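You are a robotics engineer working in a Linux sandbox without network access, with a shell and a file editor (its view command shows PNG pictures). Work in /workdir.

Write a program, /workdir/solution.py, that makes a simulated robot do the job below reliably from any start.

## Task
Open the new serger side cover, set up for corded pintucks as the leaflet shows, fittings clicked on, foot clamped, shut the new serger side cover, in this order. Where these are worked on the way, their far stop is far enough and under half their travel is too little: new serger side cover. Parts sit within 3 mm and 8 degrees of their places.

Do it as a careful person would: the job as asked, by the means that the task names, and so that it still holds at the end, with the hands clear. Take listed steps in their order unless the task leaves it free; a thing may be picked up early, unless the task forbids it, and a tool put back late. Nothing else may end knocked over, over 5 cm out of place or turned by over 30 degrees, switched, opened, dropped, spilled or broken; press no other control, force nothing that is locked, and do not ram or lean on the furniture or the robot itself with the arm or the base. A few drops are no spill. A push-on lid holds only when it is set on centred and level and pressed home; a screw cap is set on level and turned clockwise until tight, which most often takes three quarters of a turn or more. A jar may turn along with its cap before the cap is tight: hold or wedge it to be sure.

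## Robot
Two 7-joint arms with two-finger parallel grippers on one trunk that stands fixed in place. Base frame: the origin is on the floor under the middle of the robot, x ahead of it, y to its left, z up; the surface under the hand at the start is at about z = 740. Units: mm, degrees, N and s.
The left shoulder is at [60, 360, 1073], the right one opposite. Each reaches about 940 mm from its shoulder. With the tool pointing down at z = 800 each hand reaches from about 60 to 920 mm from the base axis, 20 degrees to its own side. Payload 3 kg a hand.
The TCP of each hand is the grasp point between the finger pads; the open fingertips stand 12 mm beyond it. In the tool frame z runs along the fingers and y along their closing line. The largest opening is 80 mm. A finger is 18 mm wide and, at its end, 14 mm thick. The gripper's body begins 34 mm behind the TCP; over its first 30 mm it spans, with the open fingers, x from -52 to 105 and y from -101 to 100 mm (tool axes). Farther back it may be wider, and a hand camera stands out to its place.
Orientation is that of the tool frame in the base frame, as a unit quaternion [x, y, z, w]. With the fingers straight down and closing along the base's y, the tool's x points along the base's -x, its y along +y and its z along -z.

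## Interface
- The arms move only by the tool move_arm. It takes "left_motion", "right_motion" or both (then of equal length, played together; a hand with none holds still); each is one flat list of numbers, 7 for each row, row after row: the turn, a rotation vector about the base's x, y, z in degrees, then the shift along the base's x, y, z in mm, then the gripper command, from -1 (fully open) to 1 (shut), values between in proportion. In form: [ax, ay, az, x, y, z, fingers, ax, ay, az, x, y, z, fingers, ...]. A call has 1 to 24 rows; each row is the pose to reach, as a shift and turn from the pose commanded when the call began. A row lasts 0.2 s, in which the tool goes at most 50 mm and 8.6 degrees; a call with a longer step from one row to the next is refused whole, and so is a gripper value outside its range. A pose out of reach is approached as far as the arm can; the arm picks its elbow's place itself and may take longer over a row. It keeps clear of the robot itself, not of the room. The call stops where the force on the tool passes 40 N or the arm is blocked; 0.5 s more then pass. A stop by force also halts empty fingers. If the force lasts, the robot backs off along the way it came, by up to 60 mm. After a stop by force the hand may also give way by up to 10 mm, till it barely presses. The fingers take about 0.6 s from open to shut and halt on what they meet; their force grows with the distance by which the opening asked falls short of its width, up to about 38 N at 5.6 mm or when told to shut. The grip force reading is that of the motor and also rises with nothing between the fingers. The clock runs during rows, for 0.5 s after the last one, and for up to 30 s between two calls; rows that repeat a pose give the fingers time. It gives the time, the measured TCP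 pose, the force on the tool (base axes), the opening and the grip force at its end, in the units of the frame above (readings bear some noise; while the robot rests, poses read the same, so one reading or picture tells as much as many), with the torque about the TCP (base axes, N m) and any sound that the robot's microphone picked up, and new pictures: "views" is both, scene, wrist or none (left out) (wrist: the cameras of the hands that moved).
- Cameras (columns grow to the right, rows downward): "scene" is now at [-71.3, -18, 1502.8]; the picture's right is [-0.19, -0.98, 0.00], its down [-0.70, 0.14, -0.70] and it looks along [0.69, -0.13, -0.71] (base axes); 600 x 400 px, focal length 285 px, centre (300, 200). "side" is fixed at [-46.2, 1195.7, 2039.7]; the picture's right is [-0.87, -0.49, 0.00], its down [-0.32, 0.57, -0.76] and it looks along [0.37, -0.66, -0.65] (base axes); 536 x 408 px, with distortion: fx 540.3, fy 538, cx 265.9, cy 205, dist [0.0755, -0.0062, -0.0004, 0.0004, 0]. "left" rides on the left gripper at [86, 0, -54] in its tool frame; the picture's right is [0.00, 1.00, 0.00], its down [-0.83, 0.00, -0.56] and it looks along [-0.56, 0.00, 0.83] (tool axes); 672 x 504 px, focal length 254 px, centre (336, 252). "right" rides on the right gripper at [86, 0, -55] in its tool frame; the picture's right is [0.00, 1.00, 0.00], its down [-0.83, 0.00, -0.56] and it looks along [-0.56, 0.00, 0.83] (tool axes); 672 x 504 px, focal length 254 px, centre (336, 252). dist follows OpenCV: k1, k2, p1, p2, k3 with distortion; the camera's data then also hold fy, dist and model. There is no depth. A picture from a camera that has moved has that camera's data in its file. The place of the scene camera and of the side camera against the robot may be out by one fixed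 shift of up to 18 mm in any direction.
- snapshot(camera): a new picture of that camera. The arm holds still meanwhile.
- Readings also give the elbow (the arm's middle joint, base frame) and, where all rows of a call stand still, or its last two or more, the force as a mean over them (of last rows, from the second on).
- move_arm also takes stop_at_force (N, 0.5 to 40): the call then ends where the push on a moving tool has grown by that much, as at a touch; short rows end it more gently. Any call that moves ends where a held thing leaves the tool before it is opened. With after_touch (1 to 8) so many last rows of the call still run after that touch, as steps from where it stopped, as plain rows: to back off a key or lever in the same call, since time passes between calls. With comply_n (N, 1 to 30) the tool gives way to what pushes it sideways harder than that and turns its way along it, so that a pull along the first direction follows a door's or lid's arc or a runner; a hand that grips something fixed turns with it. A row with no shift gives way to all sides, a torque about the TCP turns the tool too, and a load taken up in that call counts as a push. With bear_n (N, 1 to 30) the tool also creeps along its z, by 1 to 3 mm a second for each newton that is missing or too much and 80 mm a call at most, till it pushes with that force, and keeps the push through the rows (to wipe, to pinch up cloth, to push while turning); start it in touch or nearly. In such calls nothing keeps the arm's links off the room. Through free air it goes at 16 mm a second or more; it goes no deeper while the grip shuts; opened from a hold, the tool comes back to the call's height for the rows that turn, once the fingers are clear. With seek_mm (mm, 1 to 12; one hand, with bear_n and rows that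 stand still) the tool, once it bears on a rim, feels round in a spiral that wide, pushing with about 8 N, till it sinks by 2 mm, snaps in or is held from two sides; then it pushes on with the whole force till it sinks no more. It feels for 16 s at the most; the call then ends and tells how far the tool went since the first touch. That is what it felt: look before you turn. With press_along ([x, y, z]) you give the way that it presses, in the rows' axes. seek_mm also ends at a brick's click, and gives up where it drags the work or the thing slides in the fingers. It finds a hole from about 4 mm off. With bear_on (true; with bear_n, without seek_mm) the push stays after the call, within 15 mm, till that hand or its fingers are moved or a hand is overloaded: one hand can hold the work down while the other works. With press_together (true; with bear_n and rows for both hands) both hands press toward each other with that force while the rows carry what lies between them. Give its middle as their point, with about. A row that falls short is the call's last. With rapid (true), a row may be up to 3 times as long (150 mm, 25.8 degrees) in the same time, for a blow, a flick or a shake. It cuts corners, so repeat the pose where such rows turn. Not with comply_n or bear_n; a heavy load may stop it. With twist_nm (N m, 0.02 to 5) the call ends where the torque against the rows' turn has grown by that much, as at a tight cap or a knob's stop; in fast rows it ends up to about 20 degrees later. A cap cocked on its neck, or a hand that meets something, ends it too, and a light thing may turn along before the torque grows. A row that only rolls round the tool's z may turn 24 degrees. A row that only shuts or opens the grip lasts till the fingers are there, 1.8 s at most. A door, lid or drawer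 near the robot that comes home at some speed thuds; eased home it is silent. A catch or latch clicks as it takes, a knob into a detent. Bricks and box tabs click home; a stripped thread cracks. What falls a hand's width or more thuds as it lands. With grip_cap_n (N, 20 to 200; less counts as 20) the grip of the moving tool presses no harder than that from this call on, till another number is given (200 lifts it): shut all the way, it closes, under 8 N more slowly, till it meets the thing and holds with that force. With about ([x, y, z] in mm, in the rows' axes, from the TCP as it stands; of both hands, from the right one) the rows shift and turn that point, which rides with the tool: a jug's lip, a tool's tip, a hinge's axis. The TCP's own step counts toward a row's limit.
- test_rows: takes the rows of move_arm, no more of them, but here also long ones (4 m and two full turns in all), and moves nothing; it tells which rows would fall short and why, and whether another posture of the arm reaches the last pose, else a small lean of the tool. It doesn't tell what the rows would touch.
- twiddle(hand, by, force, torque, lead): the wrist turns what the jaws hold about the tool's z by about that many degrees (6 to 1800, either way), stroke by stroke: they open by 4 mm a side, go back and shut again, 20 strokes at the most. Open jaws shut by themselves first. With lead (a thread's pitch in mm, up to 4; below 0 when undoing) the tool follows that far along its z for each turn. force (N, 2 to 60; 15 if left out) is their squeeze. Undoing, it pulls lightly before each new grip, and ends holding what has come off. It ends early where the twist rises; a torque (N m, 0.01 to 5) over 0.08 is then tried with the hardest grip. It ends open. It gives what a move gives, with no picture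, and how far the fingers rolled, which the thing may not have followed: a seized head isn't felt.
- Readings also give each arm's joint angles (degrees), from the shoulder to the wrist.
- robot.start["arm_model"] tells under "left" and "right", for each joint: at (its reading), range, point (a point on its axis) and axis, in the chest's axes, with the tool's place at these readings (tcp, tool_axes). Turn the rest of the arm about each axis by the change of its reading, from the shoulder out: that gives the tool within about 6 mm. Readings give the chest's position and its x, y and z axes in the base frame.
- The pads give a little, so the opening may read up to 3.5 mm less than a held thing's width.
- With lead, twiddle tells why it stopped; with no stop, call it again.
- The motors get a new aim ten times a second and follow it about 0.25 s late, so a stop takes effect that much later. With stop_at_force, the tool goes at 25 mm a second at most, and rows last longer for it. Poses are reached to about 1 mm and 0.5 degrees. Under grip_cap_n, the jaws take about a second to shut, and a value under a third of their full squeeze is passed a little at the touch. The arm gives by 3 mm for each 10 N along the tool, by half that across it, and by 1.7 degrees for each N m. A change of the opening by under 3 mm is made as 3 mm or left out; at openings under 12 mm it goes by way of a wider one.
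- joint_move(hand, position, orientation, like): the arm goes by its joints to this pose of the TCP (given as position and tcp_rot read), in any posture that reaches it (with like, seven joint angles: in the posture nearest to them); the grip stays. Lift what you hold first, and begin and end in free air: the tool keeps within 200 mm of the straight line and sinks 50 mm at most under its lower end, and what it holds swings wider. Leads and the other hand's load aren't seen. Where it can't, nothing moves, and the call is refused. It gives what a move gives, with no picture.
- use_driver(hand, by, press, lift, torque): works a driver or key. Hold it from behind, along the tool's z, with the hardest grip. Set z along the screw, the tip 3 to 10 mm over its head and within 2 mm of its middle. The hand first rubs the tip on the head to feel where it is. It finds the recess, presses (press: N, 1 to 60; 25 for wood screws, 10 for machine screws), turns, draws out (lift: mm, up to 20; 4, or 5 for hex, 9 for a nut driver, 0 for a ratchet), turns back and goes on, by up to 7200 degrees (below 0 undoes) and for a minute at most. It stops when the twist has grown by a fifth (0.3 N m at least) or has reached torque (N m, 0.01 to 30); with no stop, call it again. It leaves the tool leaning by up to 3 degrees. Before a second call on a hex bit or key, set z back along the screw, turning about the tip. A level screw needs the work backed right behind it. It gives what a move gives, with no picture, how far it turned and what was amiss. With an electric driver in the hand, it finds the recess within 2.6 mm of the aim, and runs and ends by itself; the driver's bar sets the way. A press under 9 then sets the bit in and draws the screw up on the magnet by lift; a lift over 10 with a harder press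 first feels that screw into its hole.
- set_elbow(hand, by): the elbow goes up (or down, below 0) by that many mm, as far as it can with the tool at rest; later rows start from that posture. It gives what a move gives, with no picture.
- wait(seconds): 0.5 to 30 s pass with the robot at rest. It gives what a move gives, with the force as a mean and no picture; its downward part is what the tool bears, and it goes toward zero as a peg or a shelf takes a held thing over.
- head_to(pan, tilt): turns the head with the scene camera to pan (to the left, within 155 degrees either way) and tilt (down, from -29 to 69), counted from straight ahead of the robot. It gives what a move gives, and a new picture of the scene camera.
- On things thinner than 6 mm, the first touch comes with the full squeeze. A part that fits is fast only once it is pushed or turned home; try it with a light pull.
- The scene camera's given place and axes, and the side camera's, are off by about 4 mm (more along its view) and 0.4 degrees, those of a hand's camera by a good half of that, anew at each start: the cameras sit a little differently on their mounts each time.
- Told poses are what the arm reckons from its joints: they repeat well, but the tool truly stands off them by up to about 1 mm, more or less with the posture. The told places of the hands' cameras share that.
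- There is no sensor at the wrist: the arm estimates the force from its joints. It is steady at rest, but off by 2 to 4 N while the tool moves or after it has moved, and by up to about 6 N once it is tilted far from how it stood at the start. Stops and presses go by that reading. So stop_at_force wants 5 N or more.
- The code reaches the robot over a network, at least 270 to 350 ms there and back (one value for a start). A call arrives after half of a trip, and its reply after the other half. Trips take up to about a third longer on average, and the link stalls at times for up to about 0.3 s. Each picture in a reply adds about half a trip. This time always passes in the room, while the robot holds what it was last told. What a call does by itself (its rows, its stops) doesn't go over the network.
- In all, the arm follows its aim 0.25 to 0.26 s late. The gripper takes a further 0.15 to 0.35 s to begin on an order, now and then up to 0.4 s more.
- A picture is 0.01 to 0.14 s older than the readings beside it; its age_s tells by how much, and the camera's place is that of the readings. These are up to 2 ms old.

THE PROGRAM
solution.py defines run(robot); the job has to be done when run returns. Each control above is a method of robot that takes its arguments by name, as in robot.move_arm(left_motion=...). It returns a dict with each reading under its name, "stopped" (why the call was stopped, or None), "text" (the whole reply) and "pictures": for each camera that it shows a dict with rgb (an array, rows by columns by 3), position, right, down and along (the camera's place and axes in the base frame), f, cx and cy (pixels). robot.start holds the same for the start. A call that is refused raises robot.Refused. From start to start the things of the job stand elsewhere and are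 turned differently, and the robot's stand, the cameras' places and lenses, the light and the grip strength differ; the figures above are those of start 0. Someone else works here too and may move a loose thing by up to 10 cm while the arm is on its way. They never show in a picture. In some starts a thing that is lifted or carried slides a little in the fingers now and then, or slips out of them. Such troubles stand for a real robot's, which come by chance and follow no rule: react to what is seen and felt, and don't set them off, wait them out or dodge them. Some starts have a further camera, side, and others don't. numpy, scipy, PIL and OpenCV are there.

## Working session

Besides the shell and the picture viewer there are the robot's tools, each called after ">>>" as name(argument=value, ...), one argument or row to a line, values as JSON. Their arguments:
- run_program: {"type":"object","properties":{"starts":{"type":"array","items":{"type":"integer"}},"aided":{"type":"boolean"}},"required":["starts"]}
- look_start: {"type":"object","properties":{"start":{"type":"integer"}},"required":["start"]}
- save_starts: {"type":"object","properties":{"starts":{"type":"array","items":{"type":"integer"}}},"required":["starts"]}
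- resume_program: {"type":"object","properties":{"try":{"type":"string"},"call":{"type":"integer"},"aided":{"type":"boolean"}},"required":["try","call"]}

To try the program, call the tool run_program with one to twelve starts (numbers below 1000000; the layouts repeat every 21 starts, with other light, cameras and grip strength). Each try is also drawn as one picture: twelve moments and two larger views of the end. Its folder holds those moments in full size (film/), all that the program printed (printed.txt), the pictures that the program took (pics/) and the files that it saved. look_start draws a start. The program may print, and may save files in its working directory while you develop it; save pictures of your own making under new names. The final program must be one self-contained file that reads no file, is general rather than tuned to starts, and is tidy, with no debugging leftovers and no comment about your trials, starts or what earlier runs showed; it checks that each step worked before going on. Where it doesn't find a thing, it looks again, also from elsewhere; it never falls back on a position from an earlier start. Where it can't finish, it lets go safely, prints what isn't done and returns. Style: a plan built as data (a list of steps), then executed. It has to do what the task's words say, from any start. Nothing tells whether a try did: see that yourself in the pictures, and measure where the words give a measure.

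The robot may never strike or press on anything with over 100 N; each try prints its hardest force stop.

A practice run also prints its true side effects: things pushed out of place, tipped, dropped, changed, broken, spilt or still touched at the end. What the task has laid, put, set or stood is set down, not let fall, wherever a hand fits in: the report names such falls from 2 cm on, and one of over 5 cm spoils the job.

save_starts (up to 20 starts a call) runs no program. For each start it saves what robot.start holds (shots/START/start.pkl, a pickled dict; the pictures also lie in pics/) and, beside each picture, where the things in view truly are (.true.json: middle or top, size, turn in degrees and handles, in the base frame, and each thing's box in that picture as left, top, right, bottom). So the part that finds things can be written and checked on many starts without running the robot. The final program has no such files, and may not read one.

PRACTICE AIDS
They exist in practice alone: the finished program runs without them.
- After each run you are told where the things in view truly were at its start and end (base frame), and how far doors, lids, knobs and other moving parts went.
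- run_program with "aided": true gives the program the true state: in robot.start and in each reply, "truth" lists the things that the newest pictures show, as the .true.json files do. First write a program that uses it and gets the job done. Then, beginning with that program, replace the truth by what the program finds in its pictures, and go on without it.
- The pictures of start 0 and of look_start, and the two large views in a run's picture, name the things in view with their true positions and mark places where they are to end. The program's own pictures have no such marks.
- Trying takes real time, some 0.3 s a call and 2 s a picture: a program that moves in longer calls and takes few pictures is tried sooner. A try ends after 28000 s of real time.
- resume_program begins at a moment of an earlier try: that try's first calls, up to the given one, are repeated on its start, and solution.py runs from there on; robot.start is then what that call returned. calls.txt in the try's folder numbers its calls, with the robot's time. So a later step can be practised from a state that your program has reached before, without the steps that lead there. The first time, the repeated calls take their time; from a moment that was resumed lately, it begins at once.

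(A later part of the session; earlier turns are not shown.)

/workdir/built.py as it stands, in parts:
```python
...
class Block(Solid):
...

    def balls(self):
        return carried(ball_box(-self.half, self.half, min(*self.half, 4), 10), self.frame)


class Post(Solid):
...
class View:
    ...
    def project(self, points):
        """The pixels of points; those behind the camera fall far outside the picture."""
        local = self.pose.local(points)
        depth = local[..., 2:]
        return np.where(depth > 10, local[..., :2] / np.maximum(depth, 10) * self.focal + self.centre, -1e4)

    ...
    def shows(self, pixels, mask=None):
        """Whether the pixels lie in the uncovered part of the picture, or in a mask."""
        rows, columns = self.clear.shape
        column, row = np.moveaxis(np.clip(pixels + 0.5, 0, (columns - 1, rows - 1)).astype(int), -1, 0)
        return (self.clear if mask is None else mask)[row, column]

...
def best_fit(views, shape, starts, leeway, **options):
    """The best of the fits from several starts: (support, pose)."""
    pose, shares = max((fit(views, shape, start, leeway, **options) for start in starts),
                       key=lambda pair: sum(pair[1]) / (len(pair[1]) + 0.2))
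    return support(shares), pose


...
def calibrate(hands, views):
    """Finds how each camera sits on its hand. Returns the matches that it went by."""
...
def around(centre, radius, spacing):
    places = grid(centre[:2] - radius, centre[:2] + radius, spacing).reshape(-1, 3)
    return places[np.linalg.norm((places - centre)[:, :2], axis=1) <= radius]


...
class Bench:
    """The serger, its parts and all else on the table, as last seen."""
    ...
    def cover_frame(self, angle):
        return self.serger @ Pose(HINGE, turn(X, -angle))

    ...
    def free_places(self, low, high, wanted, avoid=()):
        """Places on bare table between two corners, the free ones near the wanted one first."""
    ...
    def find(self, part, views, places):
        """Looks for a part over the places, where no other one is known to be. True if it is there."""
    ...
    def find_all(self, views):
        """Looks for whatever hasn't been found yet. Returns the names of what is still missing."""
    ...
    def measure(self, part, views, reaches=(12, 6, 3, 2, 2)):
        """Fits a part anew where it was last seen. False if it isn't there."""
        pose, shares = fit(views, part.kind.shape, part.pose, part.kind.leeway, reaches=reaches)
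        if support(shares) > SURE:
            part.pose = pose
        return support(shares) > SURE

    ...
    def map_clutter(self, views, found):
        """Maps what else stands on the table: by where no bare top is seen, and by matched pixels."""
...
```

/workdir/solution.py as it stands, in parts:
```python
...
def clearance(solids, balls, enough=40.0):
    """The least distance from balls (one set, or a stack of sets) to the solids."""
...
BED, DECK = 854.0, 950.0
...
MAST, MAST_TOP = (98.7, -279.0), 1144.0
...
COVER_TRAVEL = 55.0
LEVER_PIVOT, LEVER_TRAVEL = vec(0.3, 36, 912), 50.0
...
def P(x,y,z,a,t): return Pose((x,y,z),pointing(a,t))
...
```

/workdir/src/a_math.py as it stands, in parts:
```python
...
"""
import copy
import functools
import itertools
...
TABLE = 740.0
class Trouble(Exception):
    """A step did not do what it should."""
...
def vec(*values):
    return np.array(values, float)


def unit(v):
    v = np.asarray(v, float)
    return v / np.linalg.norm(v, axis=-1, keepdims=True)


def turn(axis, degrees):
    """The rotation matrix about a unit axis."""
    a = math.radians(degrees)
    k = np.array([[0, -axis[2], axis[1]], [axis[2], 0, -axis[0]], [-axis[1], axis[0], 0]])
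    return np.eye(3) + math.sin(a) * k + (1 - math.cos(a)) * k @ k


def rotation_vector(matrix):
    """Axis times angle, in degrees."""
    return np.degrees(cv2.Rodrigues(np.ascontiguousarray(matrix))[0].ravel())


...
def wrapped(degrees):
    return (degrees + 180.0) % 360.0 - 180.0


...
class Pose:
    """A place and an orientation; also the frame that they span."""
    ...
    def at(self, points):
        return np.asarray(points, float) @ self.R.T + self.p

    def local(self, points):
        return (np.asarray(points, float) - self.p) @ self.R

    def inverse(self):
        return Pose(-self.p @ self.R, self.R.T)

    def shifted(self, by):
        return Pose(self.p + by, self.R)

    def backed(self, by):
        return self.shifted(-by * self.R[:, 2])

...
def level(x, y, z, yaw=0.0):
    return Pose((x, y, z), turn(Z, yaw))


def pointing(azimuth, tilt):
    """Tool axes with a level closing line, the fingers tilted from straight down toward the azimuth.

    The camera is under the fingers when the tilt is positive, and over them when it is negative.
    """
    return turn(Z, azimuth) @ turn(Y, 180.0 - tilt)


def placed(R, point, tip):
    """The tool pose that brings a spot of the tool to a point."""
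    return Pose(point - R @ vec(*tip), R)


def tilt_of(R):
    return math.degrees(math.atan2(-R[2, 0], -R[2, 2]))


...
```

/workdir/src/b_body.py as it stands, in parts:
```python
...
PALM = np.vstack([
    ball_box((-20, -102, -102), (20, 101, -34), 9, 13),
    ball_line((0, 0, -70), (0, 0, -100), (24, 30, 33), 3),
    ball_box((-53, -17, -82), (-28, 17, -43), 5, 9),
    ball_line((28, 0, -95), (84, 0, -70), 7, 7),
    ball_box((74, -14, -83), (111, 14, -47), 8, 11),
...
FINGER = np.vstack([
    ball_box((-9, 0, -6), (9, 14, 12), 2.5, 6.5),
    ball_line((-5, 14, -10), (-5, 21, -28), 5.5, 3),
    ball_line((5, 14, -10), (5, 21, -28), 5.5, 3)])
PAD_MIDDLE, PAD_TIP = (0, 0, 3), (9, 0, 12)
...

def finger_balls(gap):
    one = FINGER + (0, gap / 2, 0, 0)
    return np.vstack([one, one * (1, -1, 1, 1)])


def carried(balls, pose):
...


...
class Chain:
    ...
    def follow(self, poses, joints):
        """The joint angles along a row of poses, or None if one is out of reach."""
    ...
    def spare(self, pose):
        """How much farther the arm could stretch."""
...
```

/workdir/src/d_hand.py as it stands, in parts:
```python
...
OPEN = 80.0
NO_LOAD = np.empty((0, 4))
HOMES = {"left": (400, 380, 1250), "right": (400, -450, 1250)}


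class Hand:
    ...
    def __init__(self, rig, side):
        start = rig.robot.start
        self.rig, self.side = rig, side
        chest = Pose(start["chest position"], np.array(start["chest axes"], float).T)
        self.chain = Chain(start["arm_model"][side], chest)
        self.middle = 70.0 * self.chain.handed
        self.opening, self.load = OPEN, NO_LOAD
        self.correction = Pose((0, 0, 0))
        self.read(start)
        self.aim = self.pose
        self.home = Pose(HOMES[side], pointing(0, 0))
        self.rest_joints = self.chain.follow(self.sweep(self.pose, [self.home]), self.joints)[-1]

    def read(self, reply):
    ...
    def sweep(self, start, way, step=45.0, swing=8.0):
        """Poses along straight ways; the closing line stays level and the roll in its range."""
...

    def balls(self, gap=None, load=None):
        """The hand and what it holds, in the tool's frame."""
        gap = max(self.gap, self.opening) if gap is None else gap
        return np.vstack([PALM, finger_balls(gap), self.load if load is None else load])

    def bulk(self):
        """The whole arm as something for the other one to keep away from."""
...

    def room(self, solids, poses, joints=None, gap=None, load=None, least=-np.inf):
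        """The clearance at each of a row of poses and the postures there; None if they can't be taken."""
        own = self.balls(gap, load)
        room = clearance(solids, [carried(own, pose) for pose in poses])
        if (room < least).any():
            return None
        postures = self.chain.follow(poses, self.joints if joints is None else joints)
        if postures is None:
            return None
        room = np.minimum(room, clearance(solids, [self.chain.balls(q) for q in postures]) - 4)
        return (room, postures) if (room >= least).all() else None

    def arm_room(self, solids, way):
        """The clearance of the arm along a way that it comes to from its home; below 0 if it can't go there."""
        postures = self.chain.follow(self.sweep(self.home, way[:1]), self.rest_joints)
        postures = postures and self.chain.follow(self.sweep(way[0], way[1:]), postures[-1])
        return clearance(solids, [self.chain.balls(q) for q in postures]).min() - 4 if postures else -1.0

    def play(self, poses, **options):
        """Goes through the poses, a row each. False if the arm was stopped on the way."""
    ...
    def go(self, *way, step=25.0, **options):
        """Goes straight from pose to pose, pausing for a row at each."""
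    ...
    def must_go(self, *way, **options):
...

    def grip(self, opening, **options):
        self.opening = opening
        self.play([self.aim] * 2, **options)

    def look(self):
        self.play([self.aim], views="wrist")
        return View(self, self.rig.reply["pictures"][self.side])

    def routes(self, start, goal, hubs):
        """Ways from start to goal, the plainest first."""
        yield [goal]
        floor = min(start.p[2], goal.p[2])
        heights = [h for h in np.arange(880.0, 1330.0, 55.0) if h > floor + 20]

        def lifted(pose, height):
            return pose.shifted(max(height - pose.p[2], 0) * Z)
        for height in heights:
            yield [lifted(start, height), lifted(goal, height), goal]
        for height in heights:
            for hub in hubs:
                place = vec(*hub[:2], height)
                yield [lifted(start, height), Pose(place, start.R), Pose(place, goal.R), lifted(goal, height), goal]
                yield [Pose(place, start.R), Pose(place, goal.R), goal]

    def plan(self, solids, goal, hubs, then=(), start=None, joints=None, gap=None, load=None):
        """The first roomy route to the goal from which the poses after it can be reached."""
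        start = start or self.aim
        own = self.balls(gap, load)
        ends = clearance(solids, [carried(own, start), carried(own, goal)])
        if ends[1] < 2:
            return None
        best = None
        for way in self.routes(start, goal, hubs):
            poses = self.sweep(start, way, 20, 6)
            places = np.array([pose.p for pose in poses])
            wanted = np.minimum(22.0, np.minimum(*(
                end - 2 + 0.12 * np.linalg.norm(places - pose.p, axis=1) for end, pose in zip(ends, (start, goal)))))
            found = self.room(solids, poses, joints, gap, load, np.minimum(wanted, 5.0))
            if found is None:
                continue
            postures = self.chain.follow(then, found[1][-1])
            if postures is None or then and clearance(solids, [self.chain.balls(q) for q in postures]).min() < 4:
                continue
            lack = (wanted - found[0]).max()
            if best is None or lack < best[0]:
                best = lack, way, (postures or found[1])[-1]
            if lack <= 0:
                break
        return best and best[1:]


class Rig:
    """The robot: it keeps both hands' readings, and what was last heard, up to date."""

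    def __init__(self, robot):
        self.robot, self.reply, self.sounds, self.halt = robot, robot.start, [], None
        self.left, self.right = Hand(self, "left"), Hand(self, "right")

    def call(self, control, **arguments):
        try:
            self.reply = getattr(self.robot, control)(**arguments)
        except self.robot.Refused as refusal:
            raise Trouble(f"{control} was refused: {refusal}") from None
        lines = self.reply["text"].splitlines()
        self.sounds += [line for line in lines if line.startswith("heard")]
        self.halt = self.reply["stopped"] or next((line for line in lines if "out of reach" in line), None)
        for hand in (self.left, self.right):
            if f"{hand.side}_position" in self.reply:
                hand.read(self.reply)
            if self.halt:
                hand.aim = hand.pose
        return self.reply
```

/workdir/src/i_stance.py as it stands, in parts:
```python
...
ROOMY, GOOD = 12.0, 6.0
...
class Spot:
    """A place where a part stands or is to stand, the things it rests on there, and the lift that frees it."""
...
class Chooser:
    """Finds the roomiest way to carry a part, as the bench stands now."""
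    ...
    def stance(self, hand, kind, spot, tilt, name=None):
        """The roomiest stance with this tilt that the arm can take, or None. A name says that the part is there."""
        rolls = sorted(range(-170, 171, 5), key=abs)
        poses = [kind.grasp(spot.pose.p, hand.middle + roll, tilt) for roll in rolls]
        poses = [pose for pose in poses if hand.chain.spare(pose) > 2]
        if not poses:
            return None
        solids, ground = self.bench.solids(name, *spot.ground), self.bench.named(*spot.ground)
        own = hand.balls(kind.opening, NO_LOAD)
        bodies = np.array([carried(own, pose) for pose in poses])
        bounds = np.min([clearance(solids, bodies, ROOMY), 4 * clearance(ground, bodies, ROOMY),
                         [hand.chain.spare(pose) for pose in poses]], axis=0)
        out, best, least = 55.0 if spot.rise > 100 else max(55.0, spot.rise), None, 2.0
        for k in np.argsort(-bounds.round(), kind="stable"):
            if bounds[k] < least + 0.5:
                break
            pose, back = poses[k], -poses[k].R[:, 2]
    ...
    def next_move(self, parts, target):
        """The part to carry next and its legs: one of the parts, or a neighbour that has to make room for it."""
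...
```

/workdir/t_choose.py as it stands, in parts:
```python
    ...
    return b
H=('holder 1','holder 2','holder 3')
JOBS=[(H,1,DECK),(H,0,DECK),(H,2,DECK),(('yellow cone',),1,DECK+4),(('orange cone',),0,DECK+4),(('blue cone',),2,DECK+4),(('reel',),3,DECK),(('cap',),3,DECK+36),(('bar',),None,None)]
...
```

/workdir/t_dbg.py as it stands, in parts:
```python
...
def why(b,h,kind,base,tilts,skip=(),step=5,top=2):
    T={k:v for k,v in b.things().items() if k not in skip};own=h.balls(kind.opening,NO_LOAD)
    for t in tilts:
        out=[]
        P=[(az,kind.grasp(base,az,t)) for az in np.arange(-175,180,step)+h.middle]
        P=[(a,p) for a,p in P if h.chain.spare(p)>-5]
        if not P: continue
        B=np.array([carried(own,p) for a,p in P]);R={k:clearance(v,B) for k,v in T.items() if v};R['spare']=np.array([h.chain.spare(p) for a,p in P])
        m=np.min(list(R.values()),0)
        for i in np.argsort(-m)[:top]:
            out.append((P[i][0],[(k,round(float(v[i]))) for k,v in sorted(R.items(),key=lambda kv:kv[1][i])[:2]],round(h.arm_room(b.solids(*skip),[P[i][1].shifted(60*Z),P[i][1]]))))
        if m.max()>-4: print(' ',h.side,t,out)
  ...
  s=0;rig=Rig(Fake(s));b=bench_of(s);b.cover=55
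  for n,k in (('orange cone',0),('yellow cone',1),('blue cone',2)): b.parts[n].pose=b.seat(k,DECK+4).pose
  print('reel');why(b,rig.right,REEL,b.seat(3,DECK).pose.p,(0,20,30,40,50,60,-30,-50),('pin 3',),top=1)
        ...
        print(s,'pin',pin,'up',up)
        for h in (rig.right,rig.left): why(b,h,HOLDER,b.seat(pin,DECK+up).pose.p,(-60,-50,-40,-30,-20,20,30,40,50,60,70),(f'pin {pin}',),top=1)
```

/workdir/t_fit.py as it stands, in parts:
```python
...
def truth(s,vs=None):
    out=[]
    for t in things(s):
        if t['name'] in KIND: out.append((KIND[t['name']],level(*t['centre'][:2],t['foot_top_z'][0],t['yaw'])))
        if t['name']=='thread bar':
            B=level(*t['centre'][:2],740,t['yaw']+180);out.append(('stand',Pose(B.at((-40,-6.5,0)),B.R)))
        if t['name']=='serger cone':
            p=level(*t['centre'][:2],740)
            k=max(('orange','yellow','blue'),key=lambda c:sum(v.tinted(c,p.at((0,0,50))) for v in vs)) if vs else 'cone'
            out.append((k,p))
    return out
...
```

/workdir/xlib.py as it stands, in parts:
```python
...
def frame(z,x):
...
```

```bash
cd /workdir && python - <<'EOF'
def sub(p,old,new,count=1):
    s=open(p).read();assert old in s,(p,old);open(p,'w').write(s.replace(old,new,count))
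p='src/d_hand.py'
sub(p,'self.middle = 70.0 * self.chain.handed','self.middle = 55.0 * self.chain.handed')
sub(p,'''HOMES = {"left": (400, 380, 1250), "right": (400, -450, 1250)}
''','''HOMES = {"left": (400, 380, 1250), "right": (400, -450, 1250)}
HUBS = {"left": [(400, 380), (400, 100)], "right": [(400, -450), (400, -200), (520, -620)]}
''')
sub(p,'''    def grip(self, opening, **options):
        self.opening = opening
        self.play([self.aim] * 2, **options)

    def look(self):
        self.play([self.aim], views="wrist")
''','''    def go_exactly(self, goal, **options):
        """Goes to a pose in free air, and then takes out what it has missed by."""
        self.must_go(goal, **options)
        self.aim = self.pose
        if np.linalg.norm(self.pose.p - goal.p) > 0.3:
            self.must_go(goal)
            self.aim = self.pose

    def touch(self, goal, step=4.0, force=6.0):
        """Goes toward the goal till it meets something. Returns how far short of the goal that is."""
        short = np.inf
        for _ in range(3):
            stopped = not self.go(goal, step=step, stop_at_force=force)
            before, short = short, np.linalg.norm(goal.p - self.pose.p)
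            if not stopped or short < 5 or before - short < 1:
                break
        return short

    def press(self, limit=36.0):
        """Pushes down a little at a time, till something snaps home. False if nothing does."""
        start, heard = self.aim, len(self.rig.sounds)
        for _ in range(10):
            if not self.go(self.aim.shifted(-2.5 * Z), step=1.3) or self.force[2] > limit or self.rig.heard(heard):
                break
        self.go(Pose(self.pose.p, start.R))
        return self.rig.heard(heard)

    def grip(self, opening):
        self.opening = opening
        self.play([self.aim] * 2)

    def look(self):
        self.play([self.aim], views="wrist")
''')
sub(p,'def routes(self, start, goal, hubs):','def routes(self, start, goal):')
sub(p,'for hub in hubs:\n                place = vec(*hub[:2], height)','for hub in HUBS[self.side]:\n                place = vec(*hub, height)')
s=open(p).read()
a=s.index('    def room(self');b=s.index('    def arm_room')
s=s[:a]+'''    def room(self, solids, poses, least):
        """The clearance at each of a row of poses and the postures there; None if they can't be taken."""
        own = self.balls()
        room = clearance(solids, [carried(own, pose) for pose in poses])
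        postures = (room >= least).all() and self.chain.follow(poses, self.joints)
        if not postures:
            return None
        room = np.minimum(room, clearance(solids, [self.chain.balls(q) for q in postures]) - 4)
        return (room, postures) if (room >= least).all() else None

'''+s[b:]
a=s.index('    def plan(self');b=s.index('class Rig')
s=s[:a]+'''    def plan(self, solids, goal, then=()):
        """The first roomy route to the goal from which the poses after it can be reached, or None."""
        own, best = self.balls(), (np.inf, None)
        ends = clearance(solids, [carried(own, self.aim), carried(own, goal)])
        if ends[1] < 2 or self.chain.spare(goal) < -6:
            return None
        for way in self.routes(self.aim, goal):
            poses = self.sweep(self.aim, way, 20, 6)
            places = np.array([pose.p for pose in poses])
            wanted = np.minimum(22.0, np.minimum(*(
                end - 2 + 0.12 * np.linalg.norm(places - pose.p, axis=1) for end, pose in zip(ends, (self.aim, goal)))))
            found = self.room(solids, poses, np.maximum(np.minimum(wanted, 5.0), wanted - best[0]))
            postures = found and self.chain.follow(self.sweep(goal, [goal, *then]), found[1][-1])
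            if postures and clearance(solids, [self.chain.balls(q) for q in postures]).min() > 4:
                best = (wanted - found[0]).max(), way
                if best[0] <= 0:
                    break
        return best[1]


'''+s[b:]
s=s.replace('''        return self.reply

''','''        return self.reply

    def heard(self, since):
        """Whether something has clicked or snapped since that many sounds were heard."""
        return any("click" in sound or "snap" in sound for sound in self.sounds[since:])
''')
s=s.replace('''    def balls(self, gap=None, load=None):
        """The hand and what it holds, in the tool's frame."""
        gap = max(self.gap, self.opening) if gap is None else gap
        return np.vstack([PALM, finger_balls(gap), self.load if load is None else load])
''','''    def balls(self):
        """The hand and what it holds, in the tool's frame."""
        return np.vstack([hand_balls(max(self.gap, self.opening)), self.load])
''')
open(p,'w').write(s)
sub('src/b_body.py','''def finger_balls(gap):
    one = FINGER + (0, gap / 2, 0, 0)
    return np.vstack([one, one * (1, -1, 1, 1)])''','''def hand_balls(gap):
    finger = FINGER + (0, gap / 2, 0, 0)
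    return np.vstack([PALM, finger, finger * (1, -1, 1, 1)])''')
sub('src/i_stance.py','own = hand.balls(kind.opening, NO_LOAD)','own = hand_balls(kind.opening)')
sub('t_dbg.py','h.balls(kind.opening,NO_LOAD)','hand_balls(kind.opening)')
sub('src/a_math.py','import copy\n','import contextlib\nimport copy\n')
EOF
cat > src/j_work.py <<'EOF'


# ---------------------------------------------------------------- the moves that the steps are made of

OUTLOOKS = {
    "left": [(430, 330, 1220, -10, 8), (380, 90, 1200, 15, 22), (620, 230, 1220, 20, -20), (620, 440, 1200, -60, 10),
             (680, 300, 1200, -105, -8)],
    "right": [(430, -450, 1220, 5, 8), (380, -190, 1200, -5, 22), (660, -380, 1220, -30, -20),
              (560, -750, 1200, -20, 10), (620, -620, 1200, 60, 10), (700, -500, 1200, 105, -8)]}


class Hold:
    """A part in a hand: how it lies in the tool's frame, as last seen by the hand's own camera."""

    def __init__(self, hand, part):
        self.hand, self.part, self.gap, self.source = hand, part, hand.gap, part.pose
        self.pose = hand.pose.inverse() @ part.pose
        if part.kind is not BAR:
            self.pose.p[1] -= hand.pose.local(part.pose.at(part.kind.low * Z))[1]
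        self.seen = self.see(hand.look(), self.pose)
        hand.load, part.pose = carried(part.kind.balls, self.pose), None

    def see(self, view, start):
        tool, shape = self.hand.pose, self.part.kind.shape
        score, pose = best_fit([view], shape, [tool @ start.shifted(by * tool.R[2]) for by in (0, -5)],
                               (3, 0.5, 3, 0.5, 5, 0.5), axes=tool.R, reaches=(12, 8, 4, 2, 2))
        return tool.inverse() @ pose if score > 0.5 else None

    def check(self):
        """Follows up any slide in the fingers. Returns the view that it went by."""
        view, tool = self.hand.look(), self.hand.pose
        if self.hand.gap < self.gap / 2:
            raise Trouble(f"the {self.part.name} has slipped out of the fingers")
        seen = self.seen and self.see(view, self.seen)
        if seen:
            points = self.part.kind.balls[:, :3]
            before, now = (view.project(tool.at(pose.at(points))) for pose in (self.seen, seen))
            if np.median(np.linalg.norm(now - before, axis=1)[view.shows(before)]) > 2:
                self.pose, self.seen = seen @ self.seen.inverse() @ self.pose, seen
        return view

    def tool_for(self, base, R):
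        """The tool's pose, turned about as given, that stands the part upright on a point."""
        lean = np.cross(R @ self.pose.R[:, 2], Z)
        angle = math.degrees(math.asin(np.linalg.norm(lean)))
        return placed(turn(unit(lean), min(angle, 10)) @ R if angle > 1 else R, base, self.pose.p)


class Worker:
    """Both hands at the bench."""

    def __init__(self, robot):
        self.rig, self.bench, self.hold = Rig(robot), Bench(), None
        self.left, self.right, self.parts = self.rig.left, self.rig.right, self.bench.parts

    def on_serger(self, u, v, z, azimuth, tilt, tip=PAD_TIP):
        return self.bench.serger @ placed(pointing(azimuth, tilt), vec(u, v, z), tip)

    def other(self, hand):
        return self.right if hand is self.left else self.left

    def obstacles(self, hand, *without):
        return self.bench.solids(*without) + [self.other(hand).bulk()]

    def try_travel(self, hand, goal, then=()):
        """Goes to a pose from which the ones after it can be reached. False if there is no way."""
        way = hand.plan(self.obstacles(hand), goal, then)
        if way:
            hand.must_go(*way)
            hand.aim = hand.pose
        return way is not None

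    def park(self, hand):
        if np.linalg.norm(hand.pose.p - hand.home.p) > 10 and not self.try_travel(hand, hand.home):
            raise Trouble(f"the {hand.side} hand finds no way back")

    def travel(self, hand, goal, then=()):
        """The same with the other hand parked; if need be from the arm's home, in its posture of rest."""
        self.park(self.other(hand))
        if not self.try_travel(hand, goal, then):
            self.park(hand)
            self.rig.call("joint_move", hand=hand.side, position=hand.home.p.tolist(), like=hand.rest_joints.tolist(),
                          orientation=Rotation.from_matrix(hand.home.R).as_quat().tolist())
            hand.aim = hand.pose
            if not self.try_travel(hand, goal, then):
                raise Trouble(f"the {hand.side} hand finds no way")

    def look_round(self, *hands):
        """Views of the table from above."""
        views = []
        for hand in hands:
            hand.opening = OPEN
            self.park(self.other(hand))
            for *place, azimuth, tilt in OUTLOOKS[hand.side]:
                if self.try_travel(hand, Pose(place, pointing(azimuth, tilt))):
                    views.append(hand.look())
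        return views

    def review(self, view):
        moved = self.bench.review(view)
        if moved:
            raise Trouble(f"no longer in its place: {', '.join(moved)}")
        return view

    def approach(self, hand, part, pose, off, then=()):
        """Brings the empty hand to a shift off its pose at a part. Measures the part anew on the way.

        Returns by how much the part stands off its expected place.
        """
        entry, before, views = pose.shifted(off), part.pose, []
        self.park(self.other(hand))
        if any(self.try_travel(hand, far, [entry, pose]) for far in (entry.shifted(90 * Z), entry.shifted(1.5 * off))):
            views.append(self.review(hand.look()))
        self.travel(hand, entry, [pose, *then])
        views.append(self.review(hand.look()))
        if not self.bench.measure(part, views[-1:]) or not self.bench.measure(part, views, (3, 2, 2)):
            part.pose = None
            raise Trouble(f"the {part.name} isn't where it was")
        if np.linalg.norm(part.pose.p - before.p) > 6:
            raise Trouble(f"the {part.name} has moved")
        return part.pose.p - before.p

    @contextlib.contextmanager
    def reaching_in(self, hand, *way_out):
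        """However the work inside ends, the hand opens as before and comes out, unless it has taken a part."""
        opening = hand.opening
        try:
            yield
        finally:
            if self.hold is None:
                hand.grip(opening)
                hand.go(*(way_out or [hand.aim.backed(45)]), step=10)

    def close_on(self, hand, what, gap):
        hand.grip(0)
        if abs(hand.gap - gap) > 0.1 * gap + 2:
            raise Trouble(f"the fingers have missed the {what}")

    def take(self, hand, part, pose, gap=None):
        """Goes the last bit to a part and grips it."""
        with self.reaching_in(hand, hand.aim):
            if hand.touch(pose, 6, 9) > 3:
                raise Trouble(f"something is in the way to the {part.name}")
            self.close_on(hand, part.name, gap or part.kind.gap)
            self.hold = Hold(hand, part)

    def let_go(self, opening, *way_out):
        hand, part = self.hold.hand, self.hold.part
        part.pose, hand.load, self.hold = hand.pose @ self.hold.pose, NO_LOAD, None
        hand.grip(opening)
        hand.must_go(*way_out, step=10)

    def set_down(self, goal, height=20.0, slack=3.0):
        """Lowers the held part from over its place till it stands. Returns how high it has come to rest."""
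        hand = self.hold.hand
        hand.go_exactly(goal.shifted(height * Z), step=10)
        hand.touch(goal.shifted(-slack * Z), 4 if height > 20 else 2)
        return hand.pose.p[2] - goal.p[2]

    def feel_in(self, goal, height):
        """Feels round for the hole that the held part has missed, and lowers it to the goal."""
        hand = self.hold.hand
        hand.play([hand.aim] * 2, bear_n=10, seek_mm=5, press_along=[0, 0, -1])
        hand.aim = hand.pose
        goal = Pose((*hand.pose.p[:2], goal.p[2]), goal.R)
        if hand.pose.p[2] - goal.p[2] < height - 1.5:
            hand.touch(goal.shifted(-3 * Z))
        return hand.pose.p[2] - goal.p[2]

    def carry(self, part, take, leave, snaps=False):
        """Takes a part by one stance and leaves it by another."""
        hand, spot = take.hand, leave.spot
        hand.opening = part.kind.opening
        pose = take.pose.shifted(part.pose.p - take.spot.pose.p)
        pose = pose.shifted(self.approach(hand, part, pose, take.empty, [pose.shifted(by) for by in take.loaded]))
        self.take(hand, part, pose)
        hand.must_go(*[pose.shifted(by) for by in take.loaded], step=12)
        way_in = [leave.pose.shifted(by) for by in reversed(leave.loaded)]
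        self.travel(hand, way_in[0], way_in[1:] + [leave.pose])
        self.hold.check()
        goal = self.hold.tool_for(spot.pose.p, leave.pose.R)
        for by in leave.loaded[:0:-1]:
            hand.must_go(goal.shifted(by), goal.shifted(leave.loaded[0]), step=12)
        on_pin = spot.ground[0] not in ("table", "bed")
        height = self.set_down(goal, spot.rise - 4 if on_pin else 10, 0 if spot.short else 3)
        if on_pin and height > 6:
            height = self.feel_in(goal, height)
        if height > 6:
            hand.go(goal.shifted(spot.rise * Z), step=10)
            raise Trouble(f"the {part.name} doesn't go down")
        snapped = snaps and hand.press()
        self.let_go(part.kind.opening, hand.pose.shifted(leave.empty))
        if part.kind.is_round:
            part.pose = Pose(spot.pose.p - spot.short * Z)
            self.confirm(hand, part, part.pose)
        return snapped

    def confirm(self, hand, part, place, tolerance=4.0):
        """Looks whether a part that has just been let go stands at a place; if need be, again from higher up."""
        for _ in range(2):
            part.pose = place
            if self.bench.measure(part, [hand.look()]) and np.linalg.norm(part.pose.p - place.p) < tolerance:
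                return
            part.pose = place
            self.try_travel(hand, hand.aim.shifted(50 * Z))
        part.pose = None
        raise Trouble(f"the {part.name} doesn't stand where it was put")

    def recover(self):
        """After a trouble: frees the hands, and finds again what has been lost sight of."""
        if self.hold:
            hand, part, source = self.hold.hand, self.hold.part, self.hold.source
            if hand.gap > self.hold.gap / 2:
                goal = source @ self.hold.pose.inverse()
                self.travel(hand, goal.shifted(80 * Z), [goal])
                self.set_down(goal)
                self.let_go(part.kind.opening, goal.backed(55))
                part.pose = source
            hand.load, self.hold = NO_LOAD, None
        if self.bench.serger and any(part.pose is None for part in self.parts.values()):
            self.bench.find_all(self.look_round(self.left, self.right))
EOF
cat > src/k_job.py <<'EOF'


# ---------------------------------------------------------------- the steps

FOOT_READY, FOOT_SEAT, GUIDE_SEAT = (-60.8, -70.4, BED), (-29.5, -70.4, BED), (-74.2, -66.7, 849.0)
BAR_DEPTH = 35.0


class Job(Worker):
    """Each step raises Trouble unless it has seen, felt or heard that it worked, and may then be begun anew."""

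    def survey(self):
        hands = self.left, self.right
        for hand in hands:
            self.park(hand)
        views = self.look_round(*hands)
        found = calibrate(hands, views)
        missing = self.bench.find_all(views)
        if missing and missing != ["foot"]:
            raise Trouble(f"not found: {', '.join(missing)}")
        self.bench.map_clutter(views, found)

    def inspect(self, *parts):
        """Takes a close look at the foot or the guide with the left hand."""
        hand, known = self.left, next(part for part in parts if part.pose)
        hand.opening = OPEN
        self.park(self.right)
        outlooks = (placed(pointing(azimuth, tilt), known.pose.p, (35, 0, distance))
                    for distance in (75, 120) for azimuth in (0, -45, -90) for tilt in (0, 15))
        if not any(self.try_travel(hand, outlook) for outlook in outlooks):
            raise Trouble(f"no way to look at the {known.name}")
        view, centre = hand.look(), known.pose.p
        for part in parts:
            if not self.bench.find(part, [view], around(centre, 130, 2)):
                part.pose = None
                raise Trouble(f"the {part.name} isn't to be seen")
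        return view

    def look_at_plate(self):
        self.left.opening = OPEN
        self.travel(self.left, self.on_serger(-115, -70, 925, 0, 0, (0, 0, 0)))
        return self.left.look()

    def lay_foot(self):
        hand, foot = self.left, self.parts["foot"]
        self.inspect(*(part for part in (self.parts["guide"], foot) if part.loose))
        low = -2.5 if foot.pose.p[2] > TABLE + 10 and foot.pose.p[2] < BED - 10 else 1.0
        pose = foot.pose @ placed(pointing(90, 30), vec(0, -8, low), PAD_TIP)
        hand.opening = 34
        self.travel(hand, pose.shifted(45 * Z), [pose])
        hand.go_exactly(hand.aim)
        self.take(hand, foot, pose)
        hand.must_go(pose.shifted(45 * Z), step=10)
        goal = self.bench.serger @ level(*FOOT_READY, -90) @ self.hold.pose.inverse()
        back = self.bench.serger.R @ vec(-15, 0, 20)
        self.travel(hand, goal.shifted(back), [goal])
        self.hold.check()
        self.set_down(goal, 7, 4)
        self.let_go(28, hand.pose.shifted(back))
        if not self.bench.measure(foot, [self.look_at_plate()]):
            foot.pose = None
            raise Trouble("the foot isn't on the needle plate")

    def stage_guide(self):
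        hand, guide = self.left, self.parts["guide"]
        self.inspect(guide)
        base, solids = guide.pose.at((3, 0, 0)), self.obstacles(hand, "guide", "table")
        pose = max((GUIDE.grasp(base, guide.pose.yaw, tilt) for tilt in (0, 8, 16, 24)),
                   key=lambda pose: clearance(solids, carried(hand_balls(26), pose), ROOMY))
        hand.opening = 26
        self.travel(hand, pose.shifted(45 * Z), [pose])
        hand.go_exactly(hand.aim)
        self.take(hand, guide, pose)
        hand.must_go(pose.shifted(45 * Z), step=10)
        for place in self.bench.free_places((-80, 220), (140, 400), (-10, 260)):
            stand = Pose(place, self.bench.serger.R @ turn(Z, -100))
            goal, again = stand @ self.hold.pose.inverse(), self.tube_grasp(stand, 6.4)
            if hand.arm_room(solids, [again.shifted(40 * Z), again]) > ROOMY and \
                    self.try_travel(hand, goal.shifted(35 * Z), [goal]):
                break
        else:
            raise Trouble("no free place for the guide")
        self.hold.check()
        self.set_down(goal, 7)
        self.let_go(26, hand.pose.shifted(45 * Z))
        self.confirm(hand, guide, stand, 12)

    def cover_grasp(self, angle):
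        handle = self.bench.cover_frame(angle).at((-29.5, 5.5, 83))
        return placed(pointing(self.bench.serger.yaw + 90, angle / 5 - 80), handle, (7, 0, 8))

    def swing_cover(self, angle):
        hand, start, heard = self.left, self.bench.cover, len(self.rig.sounds)
        arc = [self.cover_grasp(a) for a in np.linspace(start, angle + 3, int(abs(angle - start) / 2) + 2)]
        hand.opening = 56
        self.travel(hand, arc[0].backed(45), arc)
        with self.reaching_in(hand):
            hand.touch(arc[0], 5, 9)
            self.close_on(hand, "cover's handle", 40)
            hand.play(arc[1:] + arc[-1:])
            for beyond in range(1, -11, -2) if angle == 0 else ():
                if self.rig.heard(heard) or not hand.go(self.cover_grasp(beyond), step=1.5):
                    break
            self.bench.cover = float(min(np.arange(0, COVER_TRAVEL + 1),
                                         key=lambda a: np.linalg.norm(self.cover_grasp(a).p - hand.pose.p)))
            if hand.gap < 30 or abs(self.bench.cover - angle) > 4 or angle == 0 and not self.rig.heard(heard):
                raise Trouble("the cover hasn't come along")
        self.bench.cover = angle

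    def slide_foot(self):
        hand, foot = self.left, self.parts["foot"]
        seat = self.bench.serger @ level(*FOOT_SEAT, -90)
        if not self.bench.measure(foot, [self.look_at_plate()]):
            raise Trouble("the foot isn't on the needle plate")
        grasp = placed(pointing(90, 48), vec(0, -16, 1.3), PAD_TIP)
        pose, back = foot.pose @ grasp, self.bench.serger.R @ vec(-25, 0, 15)
        hand.opening = 30
        self.travel(hand, pose.shifted(back), [pose])
        hand.go_exactly(pose.shifted(4 * Z), step=8)
        hand.touch(pose.shifted(-4 * Z), 1)
        grasp.p[2] += hand.pose.p[2] - pose.p[2] + 0.3
        goal = seat @ grasp
        with self.reaching_in(hand, goal.shifted(back)):
            hand.go_exactly(foot.pose @ grasp)
            self.close_on(hand, "foot", FOOT.gap)
            hand.go_exactly(goal.shifted(-20 * self.bench.serger.R[:, 0]), step=2, stop_at_force=15)
            hand.go_exactly(goal, step=1.5, stop_at_force=15)
        foot.pose = seat
        self.bench.measure(foot, [self.look_at_plate()])

    def lever_push(self, angle, lift=0.0):
        u, _, z = Pose(LEVER_PIVOT, turn(Y, -angle)).at((-23, 0, 0))
        return self.on_serger(u - 10, 37.2, z + 8 + lift, 90, -78, (-9, 0, 12))

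    def clamp_foot(self):
        hand, aside = self.left, 35 * self.bench.serger.R[:, 1]
        hand.opening = 0
        self.travel(hand, self.lever_push(0, 12).shifted(aside), [self.lever_push(0), self.lever_push(60)])
        hand.go_exactly(self.lever_push(0, 6), step=6, stop_at_force=9)
        heard = len(self.rig.sounds)
        with self.reaching_in(hand, self.lever_push(45, 6), self.lever_push(45, 8).shifted(aside)):
            hand.play([self.lever_push(angle) for angle in range(0, 41, 3)])
            for angle in range(45, 90, 6):
                clicked = self.rig.heard(heard)
                if not hand.go(self.lever_push(angle), step=1.3) or clicked:
                    break
        if not self.rig.heard(heard):
            raise Trouble("the lever hasn't clicked down")
        self.parts["foot"].loose = False

    @staticmethod
    def tube_grasp(guide, height):
        return guide @ placed(pointing(90, 28), vec(4, -2.5, height), PAD_TIP)

    def seat_guide(self):
        hand, guide = self.left, self.parts["guide"]
        seat = self.bench.serger @ level(*GUIDE_SEAT, -90)
        self.inspect(guide)
        pose = self.tube_grasp(guide.pose, 6.4)
        hand.opening = 14
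        self.travel(hand, pose.shifted(25 * Z), [pose])
        self.bench.measure(guide, [hand.look()])
        pose = self.tube_grasp(guide.pose, 6.4)
        hand.go_exactly(pose.shifted(11 * Z), step=8)
        hand.must_go(pose.shifted(3 * Z), step=4)
        hand.touch(pose.shifted(-4 * Z), 0.7, 5)
        height = 6.7 + hand.pose.p[2] - pose.p[2]
        with self.reaching_in(hand, pose.shifted(25 * Z)):
            if abs(height - 6.7) > 2.5:
                raise Trouble("the fingers don't come down beside the guide's tube")
            hand.go(self.tube_grasp(guide.pose, height))
            self.close_on(hand, "guide", 9.5)
            self.hold = Hold(hand, guide)
        hand.must_go(pose.shifted(40 * Z), step=10)
        goal = self.tube_grasp(seat, height)
        self.travel(hand, goal.shifted(25 * Z), [goal])
        self.hold.check()
        for offset in ((0, 0), (-1.5, 0), (1.5, 0), (0, 1.5), (-2.5, 1), (2.5, 1)):
            shift = self.bench.serger.R @ vec(*offset, 0)
            if self.set_down(goal.shifted(shift), 9) < 3.5:
                break
        else:
            raise Trouble("the guide doesn't go into its pocket")
        self.let_go(16, hand.pose.shifted(22 * Z))
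        hand.grip(0)
        top = self.on_serger(*self.bench.serger.local(seat.at((4, 0, 15.5)) + shift), 0, 28)
        hand.go_exactly(top.shifted(5 * Z), step=5)
        with self.reaching_in(hand, top.shifted(25 * Z)):
            hand.touch(top.shifted(-4 * Z), 1, 5)
            if not hand.press():
                raise Trouble("the guide hasn't snapped in")
        guide.pose, guide.loose = seat, False

    def mount(self, names, pin, height, snaps=False):
        """Puts one of the named parts on a pin."""
        parts = [self.parts[name] for name in names if self.parts[name].loose]
        if any(part.pose is None for part in parts):
            raise Trouble(f"the {parts[0].name} isn't to be seen")
        part = None
        while part not in parts:
            part, legs = Chooser(self.bench, (self.right, self.left)).next_move(parts, self.bench.seat(pin, height))
            for take, leave in legs:
                snapped = self.carry(part, take, leave, snaps and leave.spot.ground[0] == f"pin {pin}")
        if snaps and not snapped:
            raise Trouble(f"the {part.name} hasn't snapped on")
        part.loose = False

    def raise_bar(self):
        bar = self.parts["bar"]
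        mast = Spot(self.bench.serger @ level(*MAST, MAST_TOP - BAR_DEPTH), ("mast",), BAR_DEPTH + 18)
        part = None
        while part is not bar:
            part, legs = Chooser(self.bench, (self.right, self.left)).next_move([bar], mast)
            for take, leave in legs:
                self.carry(part, take, leave)
        bar.pose = level(*mast.pose.p, bar.pose.yaw)

    def see_bar(self):
        """Measures how the bar is turned in the mast, from below."""
        hand, bar = self.right, self.parts["bar"]
        base, yaw = bar.pose.p, bar.pose.yaw
        azimuths = sorted(range(-30, 91, 15), key=lambda azimuth: abs(azimuth - hand.azimuth(hand.aim.R)))
        for azimuth in azimuths:
            if self.try_travel(hand, BAR.grasp(base, azimuth, 78).backed(150)):
                score, pose = best_fit([hand.look()], BAR.shape, [level(*base, yaw + by) for by in range(-30, 31, 5)],
                                       (1, 1, 1, 0.5, 0.5, 5), reaches=(10, 6, 3, 2))
                if score > SURE:
                    bar.pose = level(*base, pose.yaw)
                    return wrapped(self.bench.serger.yaw + 90 - pose.yaw)
        raise Trouble("the thread bar isn't to be seen in the mast")

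    def bar_arc(self, by):
        """Poses that turn the bar in the mast as much of an angle as the arm can, and the angle that they make."""
        hand, bar = self.right, self.parts["bar"]
        solids, own = self.obstacles(hand, "bar"), hand_balls(BAR.opening)
        for angle in by * vec(1, 0.7, 0.45, 0.25):
            best = (GOOD, None)
            turned = [solid.moved(bar.pose @ level(0, 0, 0, angle)) for solid in BAR.body]
            for tilt, roll in itertools.product((78, -78), sorted(range(-170, 171, 10), key=abs)):
                arc = [BAR.grasp(bar.pose.p, hand.middle + roll + a, tilt) for a in np.linspace(0, angle, 7)]
                way = [arc[0].backed(45), *arc, arc[-1].backed(45)]
                room = min(ROOMY, *map(hand.chain.spare, way), clearance(solids, [carried(own, p) for p in way]).min(),
                           clearance(bar.solids(), [carried(PALM, p) for p in way[:2]]).min())
                if room > best[0] and abs(roll + angle) < 175:
                    room = min(room, hand.arm_room(solids, way), hand.arm_room(bar.solids(), way[:2]),
                               hand.arm_room(turned, way[-2:]))
                    best = (room, arc) if room > best[0] else best
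            if best[1]:
                return best[1], angle
        raise Trouble("no way to turn the thread bar")

    def turn_bar(self):
        hand, bar = self.right, self.parts["bar"]
        hand.opening = BAR.opening
        for _ in range(7):
            error = self.see_bar()
            arc, angle = self.bar_arc(error)
            self.travel(hand, arc[0].backed(45), arc)
            with self.reaching_in(hand):
                hand.touch(arc[0], 6, 9)
                self.close_on(hand, "thread bar", BAR.gap)
                hand.play(hand.sweep(hand.aim, arc, swing=4) + arc[-1:])
                bar.pose = bar.pose @ level(0, 0, 0, wrapped(hand.pose.yaw - arc[0].yaw))
                if abs(error) < 4 and hand.press():
                    bar.loose = False
            if not bar.loose:
                if abs(self.see_bar()) > 7:
                    raise Trouble("the thread bar has snapped in askew")
                return
        raise Trouble("the thread bar hasn't snapped in")

    def stand_clear(self):
        for hand in (self.left, self.right):
            self.park(hand)


# ---------------------------------------------------------------- the plan

HOLDERS = ("holder 1", "holder 2", "holder 3")
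PLAN = [
    ("look the table over", Job.survey),
    ("lay the foot ready on the needle plate", Job.lay_foot),
    ("stand the guide ready, clear of the cover", Job.stage_guide),
    ("open the side cover", Job.swing_cover, COVER_TRAVEL),
    ("slide the foot under the presser bar", Job.slide_foot),
    ("clamp the foot with the lever", Job.clamp_foot),
    ("click the guide into its pocket", Job.seat_guide),
    ("put a cone holder on the middle pin", Job.mount, HOLDERS, 1, DECK),
    ("put a cone holder on the left pin", Job.mount, HOLDERS, 0, DECK),
    ("put a cone holder on the right pin", Job.mount, HOLDERS, 2, DECK),
    ("put the yellow cone on the middle pin", Job.mount, ["yellow cone"], 1, DECK + 4),
    ("put the orange cone on the left pin", Job.mount, ["orange cone"], 0, DECK + 4),
    ("put the blue cone on the right pin", Job.mount, ["blue cone"], 2, DECK + 4),
    ("put the cord reel on the front pin", Job.mount, ["reel"], 3, DECK),
    ("click the cap on over the reel", Job.mount, ["cap"], 3, DECK + 36, True),
    ("stand the thread bar in the mast", Job.raise_bar),
    ("turn the bar's long arm to the left and click it home", Job.turn_bar),
    ("shut the side cover", Job.swing_cover, 0.0),
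    ("take the hands clear", Job.stand_clear)]
TRIES = 5


def carry_out(job, title, action, *arguments):
    """Does one step, beginning anew after each trouble. False if it can't be done."""
    for attempt in range(TRIES):
        try:
            if attempt:
                job.recover()
            action(job, *arguments)
            print(f"done: {title}")
            return True
        except Trouble as trouble:
            print(f"trouble: {title}: {trouble}")
    return False


def run(robot):
    job = Job(robot)
    for number, step in enumerate(PLAN):
        if not carry_out(job, *step):
            for action in (job.recover, job.stand_clear):
                with contextlib.suppress(Trouble):
                    action()
            print("not done:", "; ".join(title for title, *_ in PLAN[number:]))
            return
EOF
cat > devtail.py <<'EOF'


# ---- dev logging
import pickle as _pickle, time as _time, traceback as _tb, builtins as _b
_LOG=open('log.txt','w');_VIEWS=[];_S={'n':0,'job':None}
def _r(x,n=1): return np.round(np.asarray(x,float),n).tolist()
def _log(*a):
    j=_S['job'];_b.print(f"[{_S['n']} t{j.rig.reply.get('time',0):.0f}]" if j else '',*a,file=_LOG,flush=True)
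def print(*a):
    _log('#####',*a)
    if not str(a[0]).startswith('done'): _b.print(f"[{_S['n']}]",*a)
def _loc(p):
    F=_S['job'].bench.serger
    return _r(F.local(p) if F else p)
def _pp(P):
    if P is None: return None
    F=_S['job'].bench.serger
    return f"{_loc(P.p)} yaw {wrapped(P.yaw-(F.yaw if F else 0)):.1f} lean {math.degrees(math.acos(min(1,abs(P.R[2,2])))):.1f}"
def _wrap(cls,name,post):
    f=getattr(cls,name)
    def g(self,*a,**k):
        t=_time.process_time();out=f(self,*a,**k);post(self,out,_time.process_time()-t,*a,**k);return out
    setattr(cls,name,g)
_call=Rig.call
def _c(self,control,**k):
    n=len(self.sounds);_S['n']+=1;out=_call(self,control,**k)
    if self.halt or len(self.sounds)>n or control!='move_arm' or 'seek_mm' in k:
        h=self.left if 'left_motion' in k or k.get('hand')=='left' else self.right
        _log('  call',control,h.side,_loc(h.pose.p),'F',_r(h.force),'gap',h.gap,self.sounds[n:],(self.halt or '')[:90],[l for l in out['text'].splitlines() if l.split(':')[0].split('_')[0].split()[0] not in('left','right','time','chest','head','stopped','heard')][:3] if 'seek_mm' in k else '')
    return out
Rig.call=_c
def _look(h,v,t):
    _VIEWS.append(dict(n=_S['n'],side=h.side,tool=(h.pose.p,h.pose.R),gap=h.gap,truth=h.rig.reply.get('truth')));_log('  look',h.side,_loc(h.pose.p),f'az {h.azimuth(h.pose.R):.0f} tilt {tilt_of(h.pose.R):.0f} gap {h.gap}')
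_wrap(Hand,'look',_look)
_wrap(Hand,'touch',lambda h,o,t,*a,**k:_log('  touch short',_r(o),_loc(h.pose.p)))
_wrap(Hand,'press',lambda h,o,t,*a,**k:_log('  press',o,_loc(h.pose.p)))
_wrap(Hand,'grip',lambda h,o,t,*a,**k:_log('  grip',a,h.gap))
_wrap(Hand,'plan',lambda h,o,t,s,g,*a,**k:(o is None or t>2) and _log('  plan',h.side,_loc(g.p),f'az {h.azimuth(g.R):.0f} tilt {tilt_of(g.R):.0f}',o and len(o),f'{t:.1f}s',_r(h.joints,0)))
_wrap(Worker,'set_down',lambda w,o,t,*a,**k:_log('  set_down height',_r(o)))
_wrap(Worker,'feel_in',lambda w,o,t,*a,**k:_log('  feel_in height',_r(o)))
_wrap(Bench,'find',lambda b,o,t,p,*a,**k:_log('  find',p.name,o,_pp(p.pose),f'{t:.1f}s'))
_wrap(Bench,'find_serger',lambda b,o,t,*a,**k:_log('  serger',b.serger and (_r(b.serger.p),_r(b.serger.yaw,2))))
_meas=Bench.measure
def _m(b,p,views,*a,**k):
    before=p.pose;o=_meas(b,p,views,*a,**k)
    import sys
    if sys._getframe(1).f_code.co_name!='review' or not o: _log('  measure',sys._getframe(1).f_code.co_name,p.name,o,_pp(p.pose),'by',_r(p.pose.p-before.p),_r(fit(views,p.kind.shape,p.pose,(0,)*6,reaches=(2,))[1],2))
    return o
Bench.measure=_m
_wrap(Hold,'see',lambda h,o,t,v,s:_log('  in hand',o and (_r(o.p-s.p),_r(rotation_vector(o.R@s.R.T)))))
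_wrap(Job,'see_bar',lambda j,o,t:_log('  bar error',_r(o)))
_wrap(Chooser,'next_move',lambda c,o,t,*a:_log('  move',o[0].name,[(a.hand.side,round(tilt_of(a.pose.R)),round(a.hand.azimuth(a.pose.R)),round(a.score),_r(a.loaded,0),round(a.hand.azimuth(b.pose.R)),round(b.score),b.spot.ground[0],b.spot.short) for a,b in o[1]],f'{t:.0f}s'))
_init=Job.__init__
def _i(self,robot): _init(self,robot);_S['job']=self
Job.__init__=_i
_co=carry_out
def carry_out(job,title,*a):
    _pickle.dump(dict(bench=job.bench,corr=[h.correction.__dict__ for h in (job.left,job.right)],rest=[h.rest_joints for h in (job.left,job.right)]) and None,open('x.pkl','wb')) if 0 else None
    return _co(job,title,*a)
_run=run
def run(robot):
    try: _run(robot)
    except Exception: _b.print(_tb.format_exc()[-900:]);_log(_tb.format_exc())
    j=_S['job'];F=j.bench.serger
    _pickle.dump(dict(views=_VIEWS,corr={h.side:(h.correction.p,h.correction.R) for h in (j.left,j.right)},serger=F and (F.p,F.R)),open('views.pkl','wb'))
    _b.print('calls',_S['n'],'cpu',round(_time.process_time()))
EOF
python - <<'EOF'
s=open('/workdir/devtail.py').read()
a=s.index('_co=carry_out');b=s.index('_run=run')
open('/workdir/devtail.py','w').write(s[:a]+s[b:])
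EOF
cat > mk.sh <<'EOF'
#!/bin/bash
cd /workdir; if [ "$1" = final ]; then cat src/*.py > solution.py; else cat src/*.py devtail.py > solution.py; fi; python -m py_compile solution.py && python -m pyflakes solution.py 2>/dev/null | head; wc -l solution.py
EOF
./mk.sh
```

```text
1906 solution.py
```

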